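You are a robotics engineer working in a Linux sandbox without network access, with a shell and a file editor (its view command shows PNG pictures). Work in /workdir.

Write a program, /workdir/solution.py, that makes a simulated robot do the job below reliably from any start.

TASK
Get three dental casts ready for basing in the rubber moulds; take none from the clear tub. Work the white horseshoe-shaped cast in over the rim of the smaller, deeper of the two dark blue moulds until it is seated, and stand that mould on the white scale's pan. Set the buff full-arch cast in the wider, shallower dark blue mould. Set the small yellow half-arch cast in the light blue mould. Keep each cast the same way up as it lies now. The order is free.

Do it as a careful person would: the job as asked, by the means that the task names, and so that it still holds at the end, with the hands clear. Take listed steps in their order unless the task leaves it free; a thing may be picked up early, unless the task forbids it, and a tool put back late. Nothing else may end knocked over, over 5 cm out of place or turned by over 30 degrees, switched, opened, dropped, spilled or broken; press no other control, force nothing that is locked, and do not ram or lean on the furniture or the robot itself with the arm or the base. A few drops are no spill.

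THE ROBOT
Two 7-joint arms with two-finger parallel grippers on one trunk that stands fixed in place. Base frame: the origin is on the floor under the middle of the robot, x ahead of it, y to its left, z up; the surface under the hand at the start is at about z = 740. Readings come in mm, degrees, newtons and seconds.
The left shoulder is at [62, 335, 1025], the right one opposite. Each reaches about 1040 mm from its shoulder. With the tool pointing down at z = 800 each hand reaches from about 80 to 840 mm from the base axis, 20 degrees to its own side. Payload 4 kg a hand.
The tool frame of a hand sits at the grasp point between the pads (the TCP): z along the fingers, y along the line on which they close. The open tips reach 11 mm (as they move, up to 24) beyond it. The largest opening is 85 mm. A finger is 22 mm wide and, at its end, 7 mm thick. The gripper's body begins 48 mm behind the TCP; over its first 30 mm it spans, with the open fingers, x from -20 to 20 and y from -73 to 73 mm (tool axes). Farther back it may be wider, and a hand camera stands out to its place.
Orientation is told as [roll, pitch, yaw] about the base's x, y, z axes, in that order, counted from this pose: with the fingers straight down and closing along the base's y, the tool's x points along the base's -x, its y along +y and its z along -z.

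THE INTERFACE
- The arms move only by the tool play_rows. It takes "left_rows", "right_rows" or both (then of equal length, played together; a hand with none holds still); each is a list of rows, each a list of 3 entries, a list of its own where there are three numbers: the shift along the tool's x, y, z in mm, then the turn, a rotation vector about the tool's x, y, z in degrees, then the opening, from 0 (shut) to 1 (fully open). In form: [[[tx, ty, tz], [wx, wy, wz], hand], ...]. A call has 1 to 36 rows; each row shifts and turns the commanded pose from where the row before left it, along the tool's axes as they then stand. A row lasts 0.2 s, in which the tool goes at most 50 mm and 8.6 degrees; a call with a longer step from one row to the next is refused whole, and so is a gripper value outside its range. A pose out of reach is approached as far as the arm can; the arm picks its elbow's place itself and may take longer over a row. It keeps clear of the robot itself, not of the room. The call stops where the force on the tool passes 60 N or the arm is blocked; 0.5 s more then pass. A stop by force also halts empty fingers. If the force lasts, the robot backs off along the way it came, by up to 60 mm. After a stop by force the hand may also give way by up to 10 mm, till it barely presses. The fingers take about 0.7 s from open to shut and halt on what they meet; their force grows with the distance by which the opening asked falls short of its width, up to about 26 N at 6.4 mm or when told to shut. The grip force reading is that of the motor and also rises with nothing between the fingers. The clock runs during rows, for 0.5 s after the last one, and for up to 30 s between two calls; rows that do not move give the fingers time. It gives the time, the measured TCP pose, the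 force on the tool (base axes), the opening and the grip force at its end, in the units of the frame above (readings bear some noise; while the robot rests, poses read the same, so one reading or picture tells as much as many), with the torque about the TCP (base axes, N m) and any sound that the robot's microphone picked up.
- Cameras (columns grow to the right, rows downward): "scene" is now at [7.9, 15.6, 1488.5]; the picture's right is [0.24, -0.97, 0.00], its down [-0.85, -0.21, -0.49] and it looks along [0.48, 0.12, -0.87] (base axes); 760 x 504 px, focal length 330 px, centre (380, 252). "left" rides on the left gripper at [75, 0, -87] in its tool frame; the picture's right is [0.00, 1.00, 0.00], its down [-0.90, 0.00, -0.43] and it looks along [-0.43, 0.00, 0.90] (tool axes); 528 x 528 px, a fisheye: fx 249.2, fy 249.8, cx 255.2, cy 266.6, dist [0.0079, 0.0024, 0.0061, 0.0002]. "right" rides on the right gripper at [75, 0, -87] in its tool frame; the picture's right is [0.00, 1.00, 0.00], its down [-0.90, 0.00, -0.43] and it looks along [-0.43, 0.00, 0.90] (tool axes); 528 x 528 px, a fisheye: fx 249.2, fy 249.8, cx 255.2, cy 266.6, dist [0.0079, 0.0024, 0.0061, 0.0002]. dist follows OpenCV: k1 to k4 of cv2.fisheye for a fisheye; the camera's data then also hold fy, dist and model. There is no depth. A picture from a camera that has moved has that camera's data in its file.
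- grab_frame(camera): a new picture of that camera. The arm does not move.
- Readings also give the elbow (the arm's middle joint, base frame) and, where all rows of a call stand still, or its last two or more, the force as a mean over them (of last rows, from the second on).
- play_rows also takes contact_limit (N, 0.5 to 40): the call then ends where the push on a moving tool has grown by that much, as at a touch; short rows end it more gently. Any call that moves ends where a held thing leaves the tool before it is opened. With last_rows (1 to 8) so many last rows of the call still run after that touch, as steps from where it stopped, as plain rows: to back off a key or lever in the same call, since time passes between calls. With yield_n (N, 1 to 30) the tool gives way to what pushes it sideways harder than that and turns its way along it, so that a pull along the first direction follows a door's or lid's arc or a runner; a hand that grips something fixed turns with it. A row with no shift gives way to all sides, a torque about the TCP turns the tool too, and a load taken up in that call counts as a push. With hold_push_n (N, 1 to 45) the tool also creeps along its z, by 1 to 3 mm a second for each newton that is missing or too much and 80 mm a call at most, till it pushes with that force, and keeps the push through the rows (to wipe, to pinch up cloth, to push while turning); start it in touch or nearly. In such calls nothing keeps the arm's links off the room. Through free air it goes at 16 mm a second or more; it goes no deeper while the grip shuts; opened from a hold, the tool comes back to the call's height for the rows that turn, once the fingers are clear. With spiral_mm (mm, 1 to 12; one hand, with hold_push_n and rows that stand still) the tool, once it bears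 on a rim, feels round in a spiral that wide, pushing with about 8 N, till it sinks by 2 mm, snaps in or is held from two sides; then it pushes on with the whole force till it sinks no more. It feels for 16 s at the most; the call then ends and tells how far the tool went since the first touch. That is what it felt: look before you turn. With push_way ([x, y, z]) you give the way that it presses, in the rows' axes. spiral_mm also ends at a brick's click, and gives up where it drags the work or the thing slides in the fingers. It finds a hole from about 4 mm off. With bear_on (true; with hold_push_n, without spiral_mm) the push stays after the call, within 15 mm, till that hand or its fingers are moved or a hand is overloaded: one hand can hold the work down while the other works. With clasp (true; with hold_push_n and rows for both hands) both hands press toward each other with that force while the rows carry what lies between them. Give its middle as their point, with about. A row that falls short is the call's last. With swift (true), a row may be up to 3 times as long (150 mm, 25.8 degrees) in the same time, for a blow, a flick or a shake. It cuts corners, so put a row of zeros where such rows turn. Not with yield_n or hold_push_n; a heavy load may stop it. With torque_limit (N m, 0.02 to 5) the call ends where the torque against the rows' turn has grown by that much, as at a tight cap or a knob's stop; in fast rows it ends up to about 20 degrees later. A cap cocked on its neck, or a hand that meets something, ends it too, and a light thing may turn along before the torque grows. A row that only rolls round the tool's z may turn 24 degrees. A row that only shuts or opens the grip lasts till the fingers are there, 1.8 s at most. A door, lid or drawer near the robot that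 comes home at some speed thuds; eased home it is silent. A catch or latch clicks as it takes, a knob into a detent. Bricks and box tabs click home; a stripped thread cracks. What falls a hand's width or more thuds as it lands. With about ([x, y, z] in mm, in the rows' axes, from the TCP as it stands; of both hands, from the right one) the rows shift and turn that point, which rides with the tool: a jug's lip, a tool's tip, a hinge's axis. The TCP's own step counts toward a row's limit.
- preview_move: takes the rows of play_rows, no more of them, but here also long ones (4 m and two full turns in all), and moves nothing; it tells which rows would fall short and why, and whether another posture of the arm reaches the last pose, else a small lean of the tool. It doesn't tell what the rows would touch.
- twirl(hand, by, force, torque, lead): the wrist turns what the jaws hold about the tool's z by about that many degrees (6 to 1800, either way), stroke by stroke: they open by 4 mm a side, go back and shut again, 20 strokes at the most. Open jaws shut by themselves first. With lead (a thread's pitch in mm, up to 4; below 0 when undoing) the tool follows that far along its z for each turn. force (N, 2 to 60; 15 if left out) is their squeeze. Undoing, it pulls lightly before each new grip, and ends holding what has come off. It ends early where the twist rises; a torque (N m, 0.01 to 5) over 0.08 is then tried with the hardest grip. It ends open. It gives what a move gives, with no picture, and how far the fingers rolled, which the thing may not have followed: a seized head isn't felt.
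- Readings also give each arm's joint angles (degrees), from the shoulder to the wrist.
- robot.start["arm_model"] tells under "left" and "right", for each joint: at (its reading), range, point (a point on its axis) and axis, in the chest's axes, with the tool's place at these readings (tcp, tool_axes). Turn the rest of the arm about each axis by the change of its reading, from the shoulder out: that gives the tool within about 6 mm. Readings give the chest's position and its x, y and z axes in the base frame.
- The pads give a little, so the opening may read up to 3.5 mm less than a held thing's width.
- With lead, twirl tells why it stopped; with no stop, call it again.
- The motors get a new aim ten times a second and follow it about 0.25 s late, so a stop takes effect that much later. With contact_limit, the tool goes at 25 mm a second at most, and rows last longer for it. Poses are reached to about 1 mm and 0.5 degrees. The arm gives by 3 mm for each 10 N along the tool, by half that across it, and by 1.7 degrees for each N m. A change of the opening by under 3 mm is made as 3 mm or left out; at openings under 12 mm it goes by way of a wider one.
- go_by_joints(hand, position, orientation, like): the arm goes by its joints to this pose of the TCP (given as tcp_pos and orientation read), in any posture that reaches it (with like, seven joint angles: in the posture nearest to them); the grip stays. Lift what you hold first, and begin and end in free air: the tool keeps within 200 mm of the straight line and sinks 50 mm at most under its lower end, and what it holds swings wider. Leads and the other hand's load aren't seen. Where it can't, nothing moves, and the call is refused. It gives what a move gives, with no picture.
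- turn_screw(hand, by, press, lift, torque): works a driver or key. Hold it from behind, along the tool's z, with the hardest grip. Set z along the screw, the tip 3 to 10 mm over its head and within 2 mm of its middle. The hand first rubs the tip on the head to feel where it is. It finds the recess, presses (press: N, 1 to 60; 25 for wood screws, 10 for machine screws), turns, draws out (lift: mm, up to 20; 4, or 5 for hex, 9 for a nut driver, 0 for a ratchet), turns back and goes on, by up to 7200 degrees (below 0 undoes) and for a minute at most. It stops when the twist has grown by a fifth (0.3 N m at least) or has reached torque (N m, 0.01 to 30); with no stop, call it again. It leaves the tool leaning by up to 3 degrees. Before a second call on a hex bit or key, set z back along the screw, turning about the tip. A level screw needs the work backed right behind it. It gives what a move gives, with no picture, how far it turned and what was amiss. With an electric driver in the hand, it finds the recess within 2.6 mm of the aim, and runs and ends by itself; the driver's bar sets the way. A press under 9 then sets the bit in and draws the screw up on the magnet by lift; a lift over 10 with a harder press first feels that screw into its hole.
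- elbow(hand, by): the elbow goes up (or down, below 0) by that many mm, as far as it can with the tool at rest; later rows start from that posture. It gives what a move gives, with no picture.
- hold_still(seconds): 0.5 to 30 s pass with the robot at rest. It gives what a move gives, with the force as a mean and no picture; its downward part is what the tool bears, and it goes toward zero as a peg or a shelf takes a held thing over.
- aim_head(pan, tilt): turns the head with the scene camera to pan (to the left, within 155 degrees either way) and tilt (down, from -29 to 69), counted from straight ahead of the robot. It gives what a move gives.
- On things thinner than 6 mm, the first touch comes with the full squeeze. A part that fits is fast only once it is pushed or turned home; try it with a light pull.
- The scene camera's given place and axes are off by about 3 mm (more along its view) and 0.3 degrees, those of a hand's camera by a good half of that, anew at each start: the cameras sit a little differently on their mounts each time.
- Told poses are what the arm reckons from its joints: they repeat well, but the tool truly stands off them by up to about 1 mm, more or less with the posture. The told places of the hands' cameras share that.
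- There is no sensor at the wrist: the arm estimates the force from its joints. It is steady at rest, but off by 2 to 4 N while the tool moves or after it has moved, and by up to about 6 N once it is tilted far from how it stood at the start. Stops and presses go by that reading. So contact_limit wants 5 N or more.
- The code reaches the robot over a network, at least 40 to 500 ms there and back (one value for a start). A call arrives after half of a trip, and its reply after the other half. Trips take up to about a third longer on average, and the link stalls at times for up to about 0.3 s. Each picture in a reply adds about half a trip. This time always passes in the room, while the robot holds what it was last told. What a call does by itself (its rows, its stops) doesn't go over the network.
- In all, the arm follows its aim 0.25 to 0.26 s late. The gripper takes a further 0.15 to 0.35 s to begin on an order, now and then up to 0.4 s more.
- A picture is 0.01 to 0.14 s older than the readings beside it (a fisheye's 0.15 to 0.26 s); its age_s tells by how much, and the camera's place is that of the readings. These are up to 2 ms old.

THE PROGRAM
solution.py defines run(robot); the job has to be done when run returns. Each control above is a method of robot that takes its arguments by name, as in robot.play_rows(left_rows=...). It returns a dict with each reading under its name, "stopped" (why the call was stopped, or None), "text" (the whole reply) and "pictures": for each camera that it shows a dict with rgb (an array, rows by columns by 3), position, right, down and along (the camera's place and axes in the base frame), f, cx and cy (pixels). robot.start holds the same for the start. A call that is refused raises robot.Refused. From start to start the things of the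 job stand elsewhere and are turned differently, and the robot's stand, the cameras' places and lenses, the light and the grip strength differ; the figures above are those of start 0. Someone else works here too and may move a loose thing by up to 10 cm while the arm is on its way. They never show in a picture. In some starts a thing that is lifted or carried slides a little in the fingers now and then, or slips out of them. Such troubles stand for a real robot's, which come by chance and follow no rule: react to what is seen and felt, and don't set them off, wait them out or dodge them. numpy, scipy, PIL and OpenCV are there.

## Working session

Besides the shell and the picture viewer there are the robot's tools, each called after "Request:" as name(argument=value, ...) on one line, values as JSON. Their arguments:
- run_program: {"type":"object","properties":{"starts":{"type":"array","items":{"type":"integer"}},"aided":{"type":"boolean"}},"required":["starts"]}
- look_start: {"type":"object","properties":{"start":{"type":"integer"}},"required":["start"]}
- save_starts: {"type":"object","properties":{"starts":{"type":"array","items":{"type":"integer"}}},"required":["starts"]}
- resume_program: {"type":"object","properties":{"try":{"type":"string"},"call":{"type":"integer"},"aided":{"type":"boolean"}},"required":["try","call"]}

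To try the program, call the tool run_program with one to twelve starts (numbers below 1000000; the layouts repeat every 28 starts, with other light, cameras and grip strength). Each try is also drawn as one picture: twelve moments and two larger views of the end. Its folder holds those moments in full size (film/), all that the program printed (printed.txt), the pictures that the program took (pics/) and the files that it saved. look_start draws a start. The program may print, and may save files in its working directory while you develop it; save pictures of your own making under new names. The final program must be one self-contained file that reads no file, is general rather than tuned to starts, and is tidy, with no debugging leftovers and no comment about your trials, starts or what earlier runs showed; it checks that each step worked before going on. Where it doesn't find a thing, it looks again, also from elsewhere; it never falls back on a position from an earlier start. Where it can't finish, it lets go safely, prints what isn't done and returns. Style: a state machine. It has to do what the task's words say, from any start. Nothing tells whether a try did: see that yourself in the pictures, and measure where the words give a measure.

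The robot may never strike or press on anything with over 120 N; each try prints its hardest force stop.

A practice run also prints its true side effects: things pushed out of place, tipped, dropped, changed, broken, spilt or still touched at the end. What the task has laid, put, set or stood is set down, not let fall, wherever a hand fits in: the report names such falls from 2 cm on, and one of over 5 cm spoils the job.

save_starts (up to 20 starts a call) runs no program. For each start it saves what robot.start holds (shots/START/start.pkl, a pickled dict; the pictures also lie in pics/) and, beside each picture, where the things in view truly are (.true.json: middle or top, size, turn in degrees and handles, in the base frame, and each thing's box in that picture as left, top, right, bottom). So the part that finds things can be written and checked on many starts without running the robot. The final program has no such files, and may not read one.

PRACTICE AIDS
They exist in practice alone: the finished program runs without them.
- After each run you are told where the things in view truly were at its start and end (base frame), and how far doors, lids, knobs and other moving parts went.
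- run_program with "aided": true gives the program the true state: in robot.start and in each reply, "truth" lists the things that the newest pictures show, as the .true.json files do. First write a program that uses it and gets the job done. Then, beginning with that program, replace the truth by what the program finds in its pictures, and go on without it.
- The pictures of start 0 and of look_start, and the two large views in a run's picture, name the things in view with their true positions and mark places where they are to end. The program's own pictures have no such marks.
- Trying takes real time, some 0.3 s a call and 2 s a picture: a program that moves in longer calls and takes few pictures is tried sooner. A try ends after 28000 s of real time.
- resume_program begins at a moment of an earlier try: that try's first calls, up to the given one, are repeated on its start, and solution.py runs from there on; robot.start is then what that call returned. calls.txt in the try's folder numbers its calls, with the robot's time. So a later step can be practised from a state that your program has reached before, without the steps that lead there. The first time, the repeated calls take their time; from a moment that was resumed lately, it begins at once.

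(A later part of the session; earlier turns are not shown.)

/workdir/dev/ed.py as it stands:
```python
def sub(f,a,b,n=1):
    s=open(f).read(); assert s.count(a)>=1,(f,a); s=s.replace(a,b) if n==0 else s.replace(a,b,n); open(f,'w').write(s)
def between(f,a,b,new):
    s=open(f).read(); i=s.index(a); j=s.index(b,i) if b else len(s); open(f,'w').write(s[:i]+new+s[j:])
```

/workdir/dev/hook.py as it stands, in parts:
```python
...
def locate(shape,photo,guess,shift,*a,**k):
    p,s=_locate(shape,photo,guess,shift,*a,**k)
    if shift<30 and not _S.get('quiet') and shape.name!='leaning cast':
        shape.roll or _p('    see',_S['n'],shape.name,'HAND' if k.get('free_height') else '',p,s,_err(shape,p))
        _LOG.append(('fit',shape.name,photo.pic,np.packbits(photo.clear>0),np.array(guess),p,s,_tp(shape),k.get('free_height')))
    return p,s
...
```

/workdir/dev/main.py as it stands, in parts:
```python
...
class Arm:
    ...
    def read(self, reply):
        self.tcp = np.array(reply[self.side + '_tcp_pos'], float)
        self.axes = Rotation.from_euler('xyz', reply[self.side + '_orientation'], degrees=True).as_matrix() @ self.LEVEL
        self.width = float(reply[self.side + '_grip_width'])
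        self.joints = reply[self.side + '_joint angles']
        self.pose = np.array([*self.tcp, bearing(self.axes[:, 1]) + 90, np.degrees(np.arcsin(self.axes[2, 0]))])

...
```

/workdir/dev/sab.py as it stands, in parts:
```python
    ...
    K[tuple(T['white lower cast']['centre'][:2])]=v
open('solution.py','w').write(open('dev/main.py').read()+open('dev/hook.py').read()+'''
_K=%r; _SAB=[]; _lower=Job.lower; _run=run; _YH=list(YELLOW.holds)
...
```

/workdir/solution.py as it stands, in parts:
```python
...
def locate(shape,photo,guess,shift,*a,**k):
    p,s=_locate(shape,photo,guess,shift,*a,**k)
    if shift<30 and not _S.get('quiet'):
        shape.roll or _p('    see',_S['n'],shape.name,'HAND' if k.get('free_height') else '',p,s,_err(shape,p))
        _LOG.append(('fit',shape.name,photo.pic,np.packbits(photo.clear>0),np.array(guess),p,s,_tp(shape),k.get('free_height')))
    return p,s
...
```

```bash
cd /workdir && python3 - <<'EOF'
exec(open('dev/ed.py').read())
sub('dev/hook.py',"    if shift<30 and not _S.get('quiet'):","    if shift<30 and not _S.get('quiet') and shape.name!='leaning cast':")
EOF
awk '/SABOTAGE/{f=1} f' runs/023_start7/log.txt | grep -v "see.*mould" | cut -c1-150 | head -90
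```

```text
  !! SABOTAGE ('YELLOW', 0, 0, 0, 70)
recover 29 t 76 w 79.2 j [-19, 95, -74, 67, 15, 73, 102]
survey 30 t 77
    study whit:1 buff:2 yell:8 deep:2 wide:1 ligh:1 scal:1 tub [662.0, 484.0]
verify 47 t 112
    see 49 yellow cast  [481.8, 9.7, 744.0, -126.0] 0.3 err [3.8, 7.7, 7.0, -153.0] tilt 62
  !! lying 80 [478.4, 1.9, 744.0, 61.1] 0.4 err [0.4, -0.1, 7.0, 34.1] tilt 62
    plan yellow cast yellow cast: right tilt 0 dir 91/2 cost 6.5 -> None [580.0, -40.0, 740.0, 0.0] cpu 0.7
approach 49 t 126
  !! leaning yellow cast [476.2, -20.2, 740.0, -104.2] err [-1.8, -22.2, 3.0, -131.2] tilt 62
    plan yellow cast yellow cast: right tilt 0 dir 90/20 cost 7.2 -> None [580.0, -40.0, 740.0, -180.0] cpu 1.3
  !! leaning yellow cast [474.3, -19.6, 740.0, -108.2] err [-3.7, -21.6, 3.0, -135.2] tilt 62
grasp 56 t 141 w 85.1 j [28, 43, -14, 88, 12, 50, 30]
    feel 9 left -0.54 F [0.8, 0.1, 0.8] w 85.1 
    shut 0.0 31.9
refind 61 t 152
    see 62 yellow cast  [494.7, 8.9, 744.0, 18.8] 0.22 err [3.7, -19.1, 11.0, 173.8] tilt 117
  !! lying -110 [481.3, -0.0, 744.0, -39.8] 0.15 err [-9.7, -28.0, 11.0, 115.2] tilt 117
    see 62 yellow cast  [488.8, 27.4, 744.0, -169.5] 0.5 err [-2.2, -0.6, 11.0, -14.5] tilt 117
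  !! lying 80 [490.4, 27.9, 744.0, 15.8] 0.49 err [-0.6, -0.1, 11.0, 170.8] tilt 117
    plan yellow cast yellow cast: left tilt 10 dir 91/2 cost 6.8 -> None [680.0, 180.0, 740.0, -90.0] cpu 0.7
approach 62 t 152
    see 66 yellow cast  [485.6, 23.8, 744.0, 172.5] 0.31 err [-5.4, -4.2, 11.0, -32.5] tilt 117
  !! lying -110 [487.7, 31.5, 744.0, -166.9] 0.48 err [-3.3, 3.5, 11.0, -11.9] tilt 117
    plan yellow cast yellow cast: left tilt 10 dir 87/2 cost 7.1 -> None [680.0, 180.0, 740.0, -180.0] cpu 0.5
    see 69 yellow cast  [485.0, 22.9, 744.0, 171.4] 0.31 err [-6.0, -5.1, 11.0, -33.6] tilt 117
  !! lying -110 [488.1, 31.1, 744.0, -166.5] 0.47 err [-2.9, 3.1, 11.0, -11.5] tilt 117
grasp 69 t 168 w 82.3 j [28, 42, -18, 96, 31, 41, -74]
    feel 9 left -0.39 F [0.2, 1.1, 0.9] w 82.3 
    shut 59.9 41.3
   STOP 74 stopped in row 3 (left hand): the held thing left the tool; the commanded pose is now the 
  !! Setback('the left arm was stopped: stopped in row 3 (left hand): the held thing left the tool; the commanded pose is now the measured one')
recover 74 t 176 w 0.0 j [28, 43, -18, 96, 32, 40, -76]
survey 76 t 179
    study whit:2 buff:1 yell:3 deep:1 wide:2 ligh:0 scal:2 tub [666.0, 470.0]
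verify 92 t 206
    see 94 yellow cast  [491.2, 35.6, 744.0, -171.0] 0.52 err [-0.8, 3.6, 11.0, -15.0] tilt 117
  !! lying 156 [492.0, 35.8, 744.0, 16.5] 0.5 err [0.0, 3.8, 11.0, 172.5] tilt 117
    plan yellow cast yellow cast: right tilt 10 dir 82/2 cost 7.2 -> None [580.0, -40.0, 740.0, 0.0] cpu 0.8
approach 94 t 220
    see 98 yellow cast  [486.2, 28.4, 744.0, 172.5] 0.32 err [-5.8, -3.6, 11.0, -31.5] tilt 117
  !! lying -110 [488.5, 35.2, 744.0, -166.9] 0.47 err [-3.5, 3.2, 11.0, -10.9] tilt 117
    plan yellow cast yellow cast: right tilt 10 dir 87/2 cost 9.3 -> None [580.0, -40.0, 740.0, -150.0] cpu 0.8
    see 101 yellow cast  [485.7, 27.7, 744.0, 172.5] 0.32 err [-6.3, -4.3, 11.0, -31.5] tilt 117
  !! lying -110 [489.0, 35.3, 744.0, -167.2] 0.48 err [-3.0, 3.3, 11.0, -11.2] tilt 117
grasp 101 t 237 w 82.3 j [39, 44, -7, 90, 16, 40, -46]
    feel 9 left -0.09 F [-0.2, -0.6, 0.2] w 82.3 
   STOP 104 stopped in row 2 (right hand): the held thing left the tool; the commanded pose is now the
    shut 0.0 3.9
refind 106 t 247
    see 107 yellow cast  [475.2, 30.8, 744.0, -143.2] 0.51 err [-4.8, 0.8, 13.0, -8.2] tilt 156
  !! lying 156 [476.8, 30.7, 744.0, 45.8] 0.49 err [-3.2, 0.7, 13.0, -179.2] tilt 156
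    plan yellow cast yellow cast: left tilt 18 dir 82/2 cost 7.3 -> None [680.0, 180.0, 740.0, -90.0] cpu 0.7
approach 107 t 247
    see 111 yellow cast  [476.4, 29.6, 744.0, -144.8] 0.53 err [-3.6, -0.4, 13.0, -9.8] tilt 156
  !! lying 156 [477.5, 29.2, 744.0, 42.4] 0.65 err [-2.5, -0.8, 13.0, 177.4] tilt 156
grasp 111 t 259 w 82.3 j [40, 43, -13, 95, 37, 48, -113]
    feel 9 left 0.13 F [-0.1, -0.5, 0.8] w 82.3 
    shut 0.0 31.7
refind 116 t 270
    see 117 yellow cast  [493.1, 13.8, 744.0, -143.2] 0.53 err [-2.9, -1.2, 14.0, -10.2] tilt 154
  !! lying 156 [494.0, 13.6, 744.0, 43.9] 0.65 err [-2.0, -1.4, 14.0, 176.9] tilt 154
    plan yellow cast yellow cast: right tilt 18 dir 0/2 cost 9.8 -> None [580.0, -40.0, 740.0, -180.0] cpu 0.7
approach 117 t 270
    see 121 yellow cast  [495.7, 15.2, 744.0, -146.2] 0.5 err [-0.3, 0.2, 14.0, -13.2] tilt 154
  !! lying 156 [495.8, 15.1, 744.0, 44.6] 0.54 err [-0.2, 0.1, 14.0, 177.6] tilt 154
grasp 121 t 281 w 52.1 j [50, 48, 2, 82, 21, 54, -107]
    feel 9 left 1.72 F [-0.6, -1.6, 3.6] w 52.4 
    shut 0.0 32.3
refind 126 t 292
    see 127 yellow cast  [490.8, 10.3, 744.0, -150.8] 0.48 err [-1.2, 1.3, 14.0, -12.8] tilt 155
  !! lying 156 [490.6, 10.7, 744.0, 40.5] 0.55 err [-1.4, 1.7, 14.0, 178.5] tilt 155
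    plan yellow cast yellow cast: left tilt 0 dir 82/2 cost 10.0 -> None [680.0, 180.0, 740.0, -180.0] cpu 0.7
approach 127 t 292
    see 131 yellow cast  [493.7, 7.8, 744.0, -152.2] 0.44 err [1.7, -1.2, 14.0, -14.2] tilt 155
  !! lying 156 [491.4, 8.1, 744.0, 42.0] 0.55 err [-0.6, -0.9, 14.0, -180.0] tilt 155
grasp 131 t 306 w 82.9 j [15, 52, -40, 85, 37, 57, 82]
    feel 9 left -0.25 F [0.8, -0.3, 0.2] w 82.9 
   STOP 134 stopped in row 1 (left hand): the held thing left the tool; the commanded pose is now the 
    shut 0.0 31.5
refind 136 t 316
    see 137 yellow cast  [515.2, -6.5, 744.0, -115.9] 0.3 err [-1.8, 2.5, 13.0, 7.1] tilt 155
  !! lying 80 [514.9, -13.7, 744.0, 51.0] 0.47 err [-2.1, -4.7, 13.0, 174.0] tilt 155
    plan yellow cast yellow cast: left tilt 25 dir 91/2 cost 8.1 -> None [680.0, 180.0, 740.0, -90.0] cpu 0.7
approach 137 t 316
    see 140 yellow cast  [515.9, -10.6, 740.0, -138.8] 0.49 err [-1.1, -1.6, 9.0, -15.8] tilt 155
  !! lying 156 [514.9, -10.7, 740.0, 55.5] 0.71 err [-2.1, -1.7, 9.0, 178.5] tilt 155
    plan yellow cast yellow cast: left tilt 25 dir 82/2 cost 12.3 -> None [680.0, 180.0, 740.0, -90.0] cpu 0.6
    see 143 yellow cast  [516.6, -10.7, 740.0, -141.8] 0.49 err [-0.4, -1.7, 9.0, -18.8] tilt 155
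  !! lying 156 [514.6, -10.4, 740.0, 55.5] 0.72 err [-2.4, -1.4, 9.0, 178.5] tilt 155
```

```bash
cd /workdir && awk '/SABOTAGE/{f=1} f' runs/023_start12/log.txt | grep -v "see.*mould" | cut -c1-150 | head -120
```

```text
  !! SABOTAGE ('YELLOW', 24, 0, 0, 0)
recover 29 t 76 w 47.2 j [32, 56, -22, 64, 21, 63, 9]
survey 30 t 77
  !! leaning yellow cast [558.3, -46.5, 740.0, 39.2] err [10.3, 7.5, 1.0, 8.2] tilt 165
    study whit:1 buff:2 yell:13 deep:3 wide:3 ligh:3 scal:3 tub [666.0, 420.0]
    plan yellow cast yellow cast: right tilt 0 dir 90/20 cost 6.5 -> None [620.0, 40.0, 740.0, -60.0] cpu 1.3
approach 46 t 106
  !! leaning yellow cast [539.6, -27.8, 740.0, 85.4] err [-8.4, 26.2, 1.0, 54.4] tilt 165
    plan yellow cast yellow cast: right tilt 0 dir 90/20 cost 8.0 -> None [620.0, 40.0, 740.0, -60.0] cpu 1.3
  !! leaning yellow cast [564.3, -62.2, 740.0, 4.0] err [16.3, -8.2, 1.0, -27.0] tilt 165
    plan yellow cast yellow cast: right tilt 0 dir 90/20 cost 8.0 -> None [620.0, 40.0, 740.0, -60.0] cpu 1.2
  !! leaning yellow cast [538.6, -28.9, 740.0, 86.9] err [-9.4, 25.1, 1.0, 55.9] tilt 165
    plan yellow cast yellow cast: right tilt 0 dir 90/20 cost 8.0 -> None [620.0, 40.0, 740.0, -60.0] cpu 1.3
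  !! leaning yellow cast [564.3, -62.2, 740.0, 4.0] err [16.3, -8.2, 1.0, -27.0] tilt 165
    plan yellow cast yellow cast: right tilt 0 dir 90/20 cost 8.0 -> None [620.0, 40.0, 740.0, -60.0] cpu 1.2
  !! leaning yellow cast [537.6, -29.1, 740.0, 88.4] err [-10.4, 24.9, 1.0, 57.4] tilt 165
    plan yellow cast yellow cast: right tilt 0 dir 90/20 cost 8.0 -> None [620.0, 40.0, 740.0, -60.0] cpu 1.3
  !! leaning yellow cast [563.8, -60.6, 740.0, 7.4] err [15.8, -6.6, 1.0, -23.6] tilt 165
grasp 64 t 155 w 85.2 j [20, 49, -23, 78, 20, 57, 42]
    feel 9 left 0.16 F [0.5, -0.2, -1.5] w 85.2 
    shut 0.0 31.8
refind 69 t 168
  !! leaning yellow cast [508.1, -42.2, 740.0, 142.5] err [-16.9, 6.8, 11.0, 73.5] tilt 152
    plan yellow cast yellow cast: left tilt 10 dir 90/20 cost 7.8 -> None [620.0, 40.0, 740.0, -180.0] cpu 1.3
approach 70 t 168
  !! leaning yellow cast [515.4, -34.5, 740.0, 125.6] err [-9.6, 14.5, 11.0, 56.6] tilt 152
    plan yellow cast yellow cast: left tilt 10 dir 90/20 cost 8.6 -> None [620.0, 40.0, 740.0, -180.0] cpu 1.2
  !! leaning yellow cast [517.3, -33.7, 740.0, 122.5] err [-7.7, 15.3, 11.0, 53.5] tilt 152
grasp 77 t 184 w 85.2 j [24, 47, -23, 83, 21, 44, 1]
    feel 9 left 0.13 F [1.3, 1.5, 0.6] w 85.2 
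    shut 2.4 36.5
  !! Setback('the left arm fell short of its goal')
recover 82 t 196 w 85.2 j [24, 49, -24, 83, 21, 44, 4]
survey 83 t 197
    study whit:2 buff:2 yell:2 deep:4 wide:3 ligh:3 scal:2 tub [670.0, 424.0]
verify 99 t 227
  !! leaning yellow cast [534.3, -22.8, 740.0, 120.1] err [-14.7, 25.2, -1.0, 73.1] tilt 176
    plan yellow cast yellow cast: right tilt 10 dir 125/20 cost 8.8 -> None [660.0, 20.0, 740.0, -180.0] cpu 1.3
approach 101 t 240
    see 105 yellow cast  [543.3, -44.1, 744.0, 13.9] 0.32 err [-5.7, 3.9, 3.0, -33.1] tilt 176
  !! lying 80 [546.4, -43.3, 744.0, 24.8] 0.31 err [-2.6, 4.7, 3.0, -22.2] tilt 176
    see 105 yellow cast  [545.0, -47.9, 744.0, 28.9] 0.44 err [-4.0, 0.1, 3.0, -18.1] tilt 176
  !! lying 156 [547.9, -48.6, 744.0, -134.6] 0.59 err [-1.1, -0.6, 3.0, 178.4] tilt 176
    plan yellow cast yellow cast: right tilt 10 dir 82/2 cost 8.8 -> None [660.0, 20.0, 740.0, -180.0] cpu 0.7
  !! leaning yellow cast [531.5, -36.6, 740.0, 140.9] err [-17.5, 11.4, -1.0, 93.9] tilt 176
    plan yellow cast yellow cast: right tilt 10 dir 0/20 cost 9.9 -> None [660.0, 20.0, 740.0, -180.0] cpu 1.3
    see 111 yellow cast  [547.2, -50.0, 744.0, 39.0] 0.47 err [-1.8, -2.0, 3.0, -8.0] tilt 176
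  !! lying 156 [547.3, -47.0, 744.0, -132.8] 0.55 err [-1.7, 1.0, 3.0, -179.8] tilt 176
    plan yellow cast yellow cast: right tilt 10 dir 82/2 cost 7.8 -> None [660.0, 20.0, 740.0, -180.0] cpu 0.6
  !! leaning yellow cast [532.1, -40.7, 740.0, 147.6] err [-16.9, 7.3, -1.0, 100.6] tilt 176
    plan yellow cast yellow cast: right tilt 10 dir 0/20 cost 10.1 -> None [660.0, 20.0, 740.0, -180.0] cpu 1.3
    see 117 yellow cast  [547.0, -50.1, 744.0, 39.0] 0.47 err [-2.0, -2.1, 3.0, -8.0] tilt 176
  !! lying 156 [547.0, -47.1, 744.0, -133.5] 0.57 err [-2.0, 0.9, 3.0, 179.5] tilt 176
    plan yellow cast yellow cast: right tilt 10 dir 82/2 cost 8.2 -> None [660.0, 20.0, 740.0, -180.0] cpu 0.6
  !! leaning yellow cast [531.6, -39.5, 740.0, 145.9] err [-17.4, 8.5, -1.0, 98.9] tilt 176
    plan yellow cast yellow cast: right tilt 10 dir 0/20 cost 10.1 -> None [660.0, 20.0, 740.0, -180.0] cpu 1.3
  !! Setback('found no steady way to the next grip')
recover 120 t 277 w 82.4 j [15, 46, -24, 90, 25, 39, -10]
survey 121 t 280
    study whit:3 buff:2 yell:3 deep:4 wide:4 ligh:3 scal:2 tub [670.0, 420.0]
verify 137 t 309
  !! leaning yellow cast [535.5, -22.1, 740.0, 118.1] err [-13.5, 25.9, -1.0, 71.1] tilt 176
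    plan yellow cast yellow cast: left tilt 18 dir 55/20 cost 8.8 -> None [660.0, 20.0, 740.0, -180.0] cpu 1.3
approach 139 t 322
    see 142 yellow cast  [543.4, -41.5, 744.0, 1.5] 0.32 err [-5.6, 6.5, 3.0, -45.5] tilt 176
  !! lying 0.0 [543.4, -41.5, 744.0, 1.5] 0.32 err [-5.6, 6.5, 3.0, -45.5] tilt 176
    see 142 yellow cast  [546.9, -49.6, 744.0, 30.0] 0.5 err [-2.1, -1.6, 3.0, -17.0] tilt 176
  !! lying 156 [548.1, -50.1, 744.0, -134.6] 0.68 err [-0.9, -2.1, 3.0, 178.4] tilt 176
    plan yellow cast yellow cast: left tilt 18 dir 82/2 cost 8.8 -> None [660.0, 20.0, 740.0, -180.0] cpu 0.6
    see 145 yellow cast  [547.4, -48.0, 744.0, 37.1] 0.47 err [-1.6, 0.0, 3.0, -9.9] tilt 176
  !! lying 156 [548.3, -47.3, 744.0, -133.1] 0.61 err [-0.7, 0.7, 3.0, 179.9] tilt 176
grasp 145 t 336 w 82.0 j [60, 55, 28, 70, -6, 55, -78]
    feel 9 left -0.57 F [-0.7, 0.3, 2.2] w 82.0 
    shut 64.0 41.7
carry 151 t 346 w 64.0 j [60, 54, 29, 70, -6, 57, -79]
lower 153 t 349
    feel 7 left 19.73 F [-1.2, 1.1, -1.7] w 63.6 touch
refind 157 t 357
    see 158 yellow cast  [660.9, 19.8, 740.0, -11.2] 0.5 err [2.9, -0.2, 12.0, -10.2] tilt 156
  !! lying 156 [662.0, 20.1, 740.0, 177.4] 0.62 err [4.0, 0.1, 12.0, 178.4] tilt 156
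    plan yellow cast yellow cast: right tilt -35 dir 82/2 cost 3.4 -> None [680.0, -60.0, 762.0, 90.0, 65.0] cpu 0.0
approach 158 t 357
    see 162 yellow cast  [655.8, 19.0, 740.0, -9.8] 0.48 err [-2.2, -1.0, 12.0, -8.8] tilt 156
  !! lying 156 [652.2, 20.6, 740.0, 175.5] 0.49 err [-5.8, 0.6, 12.0, 176.5] tilt 156
grasp 162 t 371 w 82.4 j [25, 59, -32, 77, 78, 52, 78]
    feel 9 left -0.01 F [2.8, 1.3, -0.7] w 82.4 
    shut 62.8 41.4
   STOP 167 stopped in row 4 (right hand): the held thing left the tool; the commanded pose is now the
  !! Setback('the right arm was stopped: stopped in row 4 (right hand): the held thing left the tool; the commanded pose is now the measured one')
recover 167 t 380 w 7.2 j [26, 58, -31, 78, 78, 53, 75]
survey 169 t 383
    study whit:1 buff:2 yell:4 deep:2 wide:3 ligh:2 scal:2 tub [664.0, 418.0]
    plan yellow cast yellow cast: left tilt 18 dir 98/2 cost 4.8 -> light blue mould [559.0, -52.0, 744.0, -145.0] cpu 0.0
approach 185 t 416
    see 188 yellow cast  [662.9, 17.8, 740.0, -5.2] 0.49 err [2.9, 0.8, 12.0, -9.2] tilt 156
  !! lying 156 [663.8, 18.7, 740.0, -177.0] 0.61 err [3.8, 1.7, 12.0, 179.0] tilt 156
    plan yellow cast yellow cast: left tilt -25 dir 82/2 cost 8.8 -> None [660.0, 40.0, 762.0, -90.0, 65.0] cpu 0.0
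    see 191 yellow cast  [660.0, 17.4, 740.0, -4.9] 0.51 err [-0.0, 0.4, 12.0, -8.9] tilt 156
  !! lying 156 [656.9, 18.1, 740.0, -177.8] 0.49 err [-3.1, 1.1, 12.0, 178.2] tilt 156
grasp 191 t 442 w 82.4 j [22, 53, -20, 80, 50, 37, 115]
    feel 9 left 0.58 F [-1.8, 0.7, -1.7] w 82.4 
    shut 64.0 41.1
turn_over 196 t 450
    feel 7 left 12.3 F [0.6, 1.6, -0.7] w 64.0 touch
refind 202 t 466
    see 203 yellow cast  [644.0, 16.8, 740.0, -17.6] 0.15 err [-16.0, 19.8, 12.0, -111.6] tilt 156
  !! lying 156 [674.4, 15.8, 740.0, 22.1] 0.13 err [14.4, 18.8, 12.0, -71.9] tilt 156
    see 203 yellow cast  [660.2, -2.6, 740.0, 85.1] 0.54 err [0.2, 0.4, 12.0, -8.9] tilt 156
  !! lying 156 [659.7, -3.8, 740.0, -87.8] 0.61 err [-0.3, -0.8, 12.0, 178.2] tilt 156
    plan yellow cast yellow cast: right tilt -35 dir 82/2 cost 5.3 -> None [680.0, -40.0, 762.0, 90.0, 65.0] cpu 0.0
approach 203 t 466
    see 207 yellow cast  [661.1, -3.5, 740.0, 85.5] 0.48 err [1.1, -0.5, 12.0, -8.5] tilt 156
  !! lying 156 [660.0, -7.6, 740.0, -89.6] 0.49 err [-0.0, -4.6, 12.0, 176.4] tilt 156
grasp 207 t 479 w 82.4 j [10, 58, -9, 70, -36, 46, -85]
    feel 9 left -1.01 F [-0.6, -1.5, -1.5] w 82.4 
    shut 63.6 41.2
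turn_over 212 t 488
    route clash 0.0 via [670.0, -22.5, 877.0, -3.4, 15.0] goal [680.0, -40.0, 807.0, 90.0, 65.0]
    feel 7 left 12.1 F [-0.3, -3.5, -2.7] w 61.6 touch
refind 219 t 511
```

```bash
cd /workdir && awk '/SABOTAGE/{f=1} f' runs/023_start12/log.txt | grep -v "see.*mould" | cut -c1-150 | sed -n 121,200p; echo; awk '/SABOTAGE/{f=1} f' runs/023_start7/log.txt | grep -v "see.*mould" | cut -c1-150 | sed -n 91,160p; grep -h -A14 SABOT runs/023_start0/log.txt runs/023_start16/log.txt | cut -c1-150
```

```text
    see 220 yellow cast  [683.8, -32.3, 740.0, 91.5] 0.6 err [1.8, -1.3, 0.0, 1.5] tilt 0
    plan yellow cast yellow cast: left tilt 18 dir 98/2 cost 4.8 -> light blue mould [559.0, -52.0, 744.0, -145.0] cpu 0.0
approach 220 t 511
    see 224 yellow cast  [682.9, -33.4, 740.0, 91.5] 0.64 err [0.9, -2.4, 0.0, 1.5] tilt 0
grasp 224 t 522 w 82.4 j [17, 64, -18, 50, 2, 57, 56]
    feel 9 left 0.53 F [-1.1, 2.7, -4.3] w 82.4 
    shut 64.8 41.6
    see 228 yellow cast  [683.8, -33.5, 740.0, 90.2] 0.61 err [0.8, -2.5, 0.0, 0.2] tilt 0
carry 229 t 532 w 64.8 j [17, 64, -19, 50, 2, 58, 56]
    see 231 yellow cast HAND [491.9, -113.2, 782.2, -144.4] 0.62 err [0.9, 1.8, -2.8, 0.6] tilt 0
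lower 231 t 537
    see 233 yellow cast HAND [555.6, -51.5, 781.6, -145.3] 0.64 err [-0.4, 0.5, -4.4, 0.7] tilt 0
    feel 7 left 0.33 F [-0.9, 0.7, -0.3] w 64.8 
verify 237 t 547 w 73.6 j [63, 58, 38, 65, -15, 63, -78]
    see 238 yellow cast  [553.6, -53.8, 744.0, -146.6] 0.63 err [0.6, 2.2, 0.0, 0.4] tilt 0
    plan buff cast buff cast: left tilt 18 dir 22/13 cost 1.6 -> wide mould [417.0, -66.0, 744.0, 87.0] cpu 0.0
approach 238 t 547
    see 241 buff cast  [823.2, 383.8, 740.0, 78.0] 0.55 err [2.2, 0.8, 0.0, 1.0] tilt 0
grasp 241 t 554 w 73.6 j [2, 62, 14, 50, -13, 52, 0]
    feel 9 left -0.44 F [-1.5, 0.6, 0.4] w 73.2 
    shut 50.8 41.5
    see 245 buff cast  [823.6, 384.1, 740.0, 77.5] 0.52 err [2.6, 1.1, 0.0, 0.5] tilt 0
   STOP 246 stopped in row 5 (left hand): the held thing left the tool; the commanded pose is now the 
  !! Setback('the left arm was stopped: stopped in row 5 (left hand): the held thing left the tool; the commanded pose is now the measured one')
recover 246 t 562 w 39.6 j [2, 62, 14, 49, -13, 52, -1]
survey 248 t 565
    route clash 100.0 via [579.6, 424.5, 949.5, 18.3, 9.0] goal [340.0, 470.0, 1000.0, 26.5, 0.0]
    study whit:3 buff:2 yell:3 deep:4 wide:4 ligh:4 scal:3 tub [668.0, 422.0]
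    plan buff cast buff cast: left tilt 30 dir -14/14 cost 3.8 -> wide mould [414.0, -64.0, 744.0, -13.0] cpu 0.0
approach 264 t 594
    see 267 buff cast  [829.3, 378.8, 740.0, 71.2] 0.54 err [2.3, -1.2, 0.0, 1.2] tilt 0
grasp 267 t 608 w 80.8 j [-14, 64, -7, 50, -20, 47, 57]
    feel 9 left -0.46 F [-1.3, -0.8, 0.2] w 80.8 
    shut 60.8 41.0
    see 271 buff cast  [829.6, 379.0, 740.0, 71.1] 0.54 err [1.6, -1.0, 0.0, 0.1] tilt 0
carry 272 t 617 w 60.8 j [-13, 64, -5, 50, -22, 47, 57]
    see 274 buff cast HAND [453.6, 35.7, 782.5, -12.9] 0.54 err [-0.4, -2.3, -0.5, 0.1] tilt 0
lower 274 t 622
    see 276 buff cast HAND [413.7, -67.6, 774.5, -12.9] 0.63 err [-0.3, -1.6, -1.5, 0.1] tilt 0
    feel 7 left 0.34 F [1.6, 0.6, -1.3] w 60.8 
verify 280 t 632 w 69.2 j [13, 49, -32, 93, -10, 39, 88]
    see 281 buff cast  [413.7, -69.9, 744.0, -10.5] 0.51 err [-1.3, -2.9, 0.0, 0.5] tilt 0
    plan white cast white cast: left tilt 0 dir 0/14 cost 2.1 -> deep mould [416.0, 126.0, 743.0, 38.0] cpu 0.0
approach 281 t 632
    see 284 white cast  [607.1, 171.2, 740.0, -57.0] 0.54 err [-2.9, -1.8, 0.0, 0.0] tilt 0
grasp 284 t 638 w 80.4 j [4, 51, -21, 74, 20, 58, 119]
    feel 9 left -0.3 F [-0.3, 0.4, -0.3] w 80.4 
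    shut 61.2 41.2
    see 288 white cast  [606.7, 171.3, 740.0, -56.8] 0.52 err [-3.3, -1.7, 0.0, 0.2] tilt 0
carry 289 t 646 w 61.2 j [4, 51, -22, 74, 20, 58, 118]
    see 291 white cast HAND [365.3, 188.9, 784.4, 38.2] 0.42 err [2.3, -3.1, 0.4, 0.2] tilt 0
  !! SABOTAGE ('WHITE', 12, 0, 35, 0)
recover 293 t 654 w 76.0 j [39, 32, 14, 113, -12, 36, 0]
survey 294 t 656
  !! leaning white cast [409.2, 164.7, 740.0, 100.7] err [-6.8, 37.7, 3.0, 27.7] tilt 26
    study whit:38 buff:3 yell:3 deep:4 wide:4 ligh:4 scal:2 tub [670.0, 420.0]
    plan white cast white cast: right tilt 0 dir 90/31 cost 6.5 -> None [560.0, 100.0, 740.0, -60.0] cpu 1.3
approach 310 t 683
    see 313 white cast  [415.7, 124.6, 743.0, 77.6] 0.27 err [-0.3, -2.4, 6.0, 4.6] tilt 26
    plan white cast white cast: right tilt 0 dir 0/14 cost 10.0 -> None [560.0, 100.0, 740.0, -180.0] cpu 0.5
  !! leaning white cast [404.2, 161.2, 740.0, 108.9] err [-11.8, 34.2, 3.0, 35.9] tilt 26
    plan white cast white cast: right tilt 0 dir 90/31 cost 8.0 -> None [560.0, 100.0, 740.0, -60.0] cpu 1.1
    see 319 white cast  [416.6, 124.6, 743.0, 75.0] 0.25 err [0.6, -2.4, 6.0, 2.0] tilt 26
    plan white cast white cast: right tilt 0 dir 0/14 cost 10.0 -> None [560.0, 100.0, 740.0, -180.0] cpu 0.5
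  !! leaning white cast [404.2, 161.2, 740.0, 108.9] err [-11.8, 34.2, 3.0, 35.9] tilt 26
    plan white cast white cast: right tilt 0 dir 90/31 cost 8.0 -> None [560.0, 100.0, 740.0, -60.0] cpu 1.1
    see 325 white cast  [416.2, 124.9, 743.0, 75.4] 0.26 err [0.2, -2.1, 6.0, 2.4] tilt 26
    plan white cast white cast: right tilt 0 dir 0/14 cost 10.0 -> None [560.0, 100.0, 740.0, -180.0] cpu 0.5
  !! leaning white cast [404.2, 161.2, 740.0, 108.9] err [-11.8, 34.2, 3.0, 35.9] tilt 26
    plan white cast white cast: right tilt 0 dir 90/31 cost 8.0 -> None [560.0, 100.0, 740.0, -60.0] cpu 1.1
  !! Setback('found no steady way to the next grip')
recover 328 t 736 w 80.4 j [41, 51, -23, 74, 20, 59, -81]
survey 329 t 738
  !! leaning white cast [402.6, 159.0, 740.0, 112.0] err [-13.4, 32.0, 3.0, 39.0] tilt 26
    study whit:35 buff:3 yell:2 deep:3 wide:3 ligh:2 scal:3 tub [664.0, 418.0]
    plan white cast white cast: right tilt 10 dir 90/31 cost 8.2 -> None [560.0, 100.0, 740.0, -60.0] cpu 1.4
approach 345 t 767
  !! leaning white cast [402.6, 159.0, 740.0, 112.0] err [-13.4, 32.0, 3.0, 39.0] tilt 26
grasp 348 t 782 w 85.2 j [27, 54, -45, 77, 32, 56, 39]
    feel 9 left -0.37 F [0.9, 0.0, 0.8] w 85.2 

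grasp 143 t 330 w 82.0 j [68, 55, 33, 78, -2, 55, -94]
    feel 9 left -1.32 F [-0.5, 0.0, -0.6] w 82.0 
   STOP 146 stopped in row 2 (left hand): the held thing left the tool; the commanded pose is now the 
    shut 0.0 31.9
refind 148 t 341
    see 149 yellow cast  [513.3, -8.4, 740.0, -133.5] 0.51 err [-2.7, -0.4, 9.0, -7.5] tilt 156
  !! lying 156 [514.5, -8.8, 740.0, 52.5] 0.63 err [-1.5, -0.8, 9.0, 178.5] tilt 156
    plan yellow cast yellow cast: right tilt 0 dir 0/2 cost 12.5 -> None [580.0, -40.0, 740.0, -180.0] cpu 0.7
approach 149 t 341
    see 153 yellow cast  [514.5, -5.9, 744.0, -134.6] 0.43 err [-1.5, 2.1, 13.0, -8.6] tilt 156
  !! lying 156 [517.8, -8.0, 744.0, 54.4] 0.44 err [1.8, -0.0, 13.0, -179.6] tilt 156
grasp 153 t 352 w 51.5 j [36, 47, 1, 81, -1, 52, -72]
    feel 9 left 0.16 F [-1.2, -0.6, 0.7] w 51.5 
    shut 0.0 32.1
refind 158 t 363
    see 159 yellow cast  [509.4, -11.4, 744.0, -127.9] 0.42 err [-2.6, 0.6, 13.0, -7.9] tilt 156
  !! lying 156 [513.4, -12.7, 744.0, 60.0] 0.43 err [1.4, -0.7, 13.0, -180.0] tilt 156
    plan yellow cast yellow cast: right tilt 25 dir 0/2 cost 14.6 -> None [680.0, 180.0, 740.0, 120.0] cpu 0.7
approach 159 t 363
    see 162 yellow cast  [509.3, -10.9, 740.0, -127.5] 0.5 err [-2.7, 1.1, 9.0, -7.5] tilt 156
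  !! lying 156 [510.7, -10.8, 740.0, 58.9] 0.54 err [-1.3, 1.2, 9.0, 178.9] tilt 156
grasp 162 t 368 w 52.1 j [61, 45, 19, 93, 18, 39, -91]
    feel 9 left -0.17 F [-0.9, -0.1, -0.2] w 52.1 
    shut 0.0 31.9
refind 167 t 378
    see 168 yellow cast  [507.8, -16.3, 744.0, -138.4] 0.48 err [-1.2, 0.7, 13.0, -9.4] tilt 156
  !! lying 156 [509.2, -16.7, 744.0, 49.5] 0.49 err [0.2, 0.3, 13.0, 178.5] tilt 156
    plan buff cast buff cast: left tilt 0 dir 22/13 cost 0.2 -> wide mould [661.0, 26.0, 744.0, -17.0] cpu 0.0
approach 168 t 378
    see 172 buff cast  [642.3, 317.7, 740.0, 156.8] 0.59 err [-0.7, -0.3, 0.0, -0.2] tilt 0
grasp 172 t 388 w 73.9 j [23, 56, 46, 74, -41, 67, -63]
    feel 9 left -0.1 F [1.5, -0.6, 0.7] w 73.9 
    shut 51.5 41.8
    see 176 buff cast  [641.6, 316.9, 740.0, 156.2] 0.55 err [-1.4, -1.1, 0.0, -0.8] tilt 0
carry 177 t 396 w 51.5 j [23, 56, 46, 74, -40, 66, -63]
    see 179 buff cast HAND [661.2, 125.6, 784.5, -16.3] 0.42 err [1.2, 2.6, 0.5, 0.7] tilt 0
lower 179 t 402
    see 181 buff cast HAND [662.5, 27.9, 775.4, -16.8] 0.53 err [0.5, 2.9, 0.4, 0.2] tilt 0
    feel 7 left 0.4 F [1.1, -0.6, -1.2] w 51.5 
verify 185 t 412 w 59.9 j [29, 62, 6, 45, -6, 74, 61]
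    see 186 buff cast  [664.5, 25.1, 744.0, -19.1] 0.5 err [1.5, 2.1, 1.0, -0.1] tilt 0
    plan white cast white cast: left tilt 0 dir 0/14 cost 2.4 -> deep mould [539.0, 154.0, 743.0, -86.0] cpu 0.0
approach 186 t 412
    see 189 white cast  [429.5, 223.6, 740.0, 144.8] 0.4 err [1.5, 0.6, 0.0, -0.2] tilt 0
grasp 189 t 418 w 80.1 j [16, 29, -3, 118, 2, 33, 105]
    feel 9 left 0.3 F [0.4, 0.2, -0.8] w 80.1 
    shut 60.8 41.8
    see 193 white cast  [431.0, 222.7, 740.0, 145.4] 0.44 err [2.0, 0.7, 0.0, -0.6] tilt 0
carry 194 t 425 w 60.8 j [16, 30, -2, 117, 2, 34, 105]
    see 196 white cast HAND [430.0, 149.1, 782.8, -86.4] 0.21 err [-3.0, 1.1, -1.2, -0.4] tilt 1
  !! SABOTAGE ('WHITE', 0, 20, 0, 0)
recover 198 t 435 w 74.8 j [38, 48, 34, 85, -30, 56, 0]
survey 199 t 436
  !! leaning white cast [571.7, 148.1, 740.0, -12.3] err [14.7, -7.9, -3.0, 73.7] tilt 48
    study whit:17 buff:2 yell:3 deep:2 wide:1 ligh:1 scal:0 tub [662.0, 474.0]
    plan white cast white cast: left tilt 10 dir 90/31 cost 6.8 -> None [500.0, 280.0, 740.0, -90.0] cpu 1.1
approach 215 t 462
  !! leaning white cast [569.4, 168.4, 740.0, 22.0] err [12.4, 12.4, -3.0, 108.0] tilt 48
    plan white cast white cast: left tilt 10 dir 90/31 cost 8.2 -> None [500.0, 280.0, 740.0, -90.0] cpu 1.1
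  !! leaning white cast [569.9, 144.7, 740.0, -18.6] err [12.9, -11.3, -3.0, 67.4] tilt 48
    plan white cast white cast: left tilt 10 dir 90/31 cost 8.3 -> None [500.0, 280.0, 740.0, -90.0] cpu 1.1
  !! leaning white cast [566.4, 172.8, 740.0, 31.0] err [9.4, 16.8, -3.0, 117.0] tilt 48
    plan white cast white cast: left tilt 10 dir 90/31 cost 8.2 -> None [500.0, 280.0, 740.0, -90.0] cpu 1.1
  !! leaning white cast [568.6, 142.8, 740.0, -22.3] err [11.6, -13.2, -3.0, 63.7] tilt 48
grasp 227 t 490 w 85.1 j [51, 46, 48, 95, -34, 48, -23]
    feel 9 left -0.37 F [1.5, 0.4, -1.1] w 85.1 
    shut 18.5 41.9
  !! IndexError('list index out of range')
  !! SABOTAGE ('BUFF', 28, 0, 0, 0)
recover 46 t 95 w 74.5 j [29, 74, -20, 22, 24, 77, -26]
survey 47 t 96
  !! leaning buff cast [741.1, -65.4, 740.0, -84.8] err [10.1, -16.4, 0.0, 4.2] tilt 28
    study whit:2 buff:19 yell:2 deep:2 wide:2 ligh:1 scal:3 tub [612.0, 486.0]
    plan buff cast buff cast: right tilt 10 dir 55/23 cost 8.8 -> None [400.0, 240.0, 740.0, 0.0] cpu 0.6
approach 63 t 121
    see 66 wide mould  [737.7, -20.0, 740.0, 105.3] 0.54 err [2.7, 0.0, 0.0, 0.3] tilt 0
  !! leaning buff cast [740.3, -65.7, 740.0, -86.0] err [9.3, -16.7, 0.0, 3.0] tilt 28
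grasp 66 t 135 w 85.1 j [16, 66, -10, 37, 2, 70, 40]
    feel 9 left -0.47 F [1.4, -0.8, -0.3] w 85.1 
    shut 28.9 25.9
  !! IndexError('list index out of range')
--
  !! SABOTAGE ('YELLOW', 0, 30, 0, 0)
recover 29 t 71 w 47.6 j [37, 45, 0, 85, 0, 50, -34]
survey 30 t 72
  !! leaning yellow cast [485.1, 29.0, 740.0, 38.1] err [2.1, 15.0, -2.0, 103.1] tilt 21
    study whit:3 buff:3 yell:15 deep:3 wide:2 ligh:2 scal:1 tub [662.0, 520.0]
    plan yellow cast yellow cast: right tilt 0 dir 90/20 cost 6.5 -> None [520.0, 140.0, 740.0, -60.0] cpu 1.2
approach 46 t 96
    see 49 light blue mould  [455.2, 3.6, 740.0, -161.8] 0.58 err [-1.8, -0.4, 0.0, 0.2] tilt 0
  !! leaning yellow cast [492.6, 21.0, 740.0, 22.0] err [9.6, 7.0, -2.0, 87.0] tilt 21
    plan yellow cast yellow cast: right tilt 0 dir 90/20 cost 7.3 -> None [520.0, 140.0, 740.0, -60.0] cpu 1.1
    see 52 light blue mould  [455.6, 4.1, 740.0, -161.8] 0.59 err [-1.4, 0.1, 0.0, 0.2] tilt 0
  !! leaning yellow cast [488.1, 27.4, 740.0, 33.5] err [5.1, 13.4, -2.0, 98.5] tilt 21
grasp 52 t 116 w 85.3 j [37, 46, -3, 80, 2, 54, -19]
    feel 9 left -0.54 F [-1.0, -0.4, 0.8] w 85.3 
    shut 30.4 20.8
```

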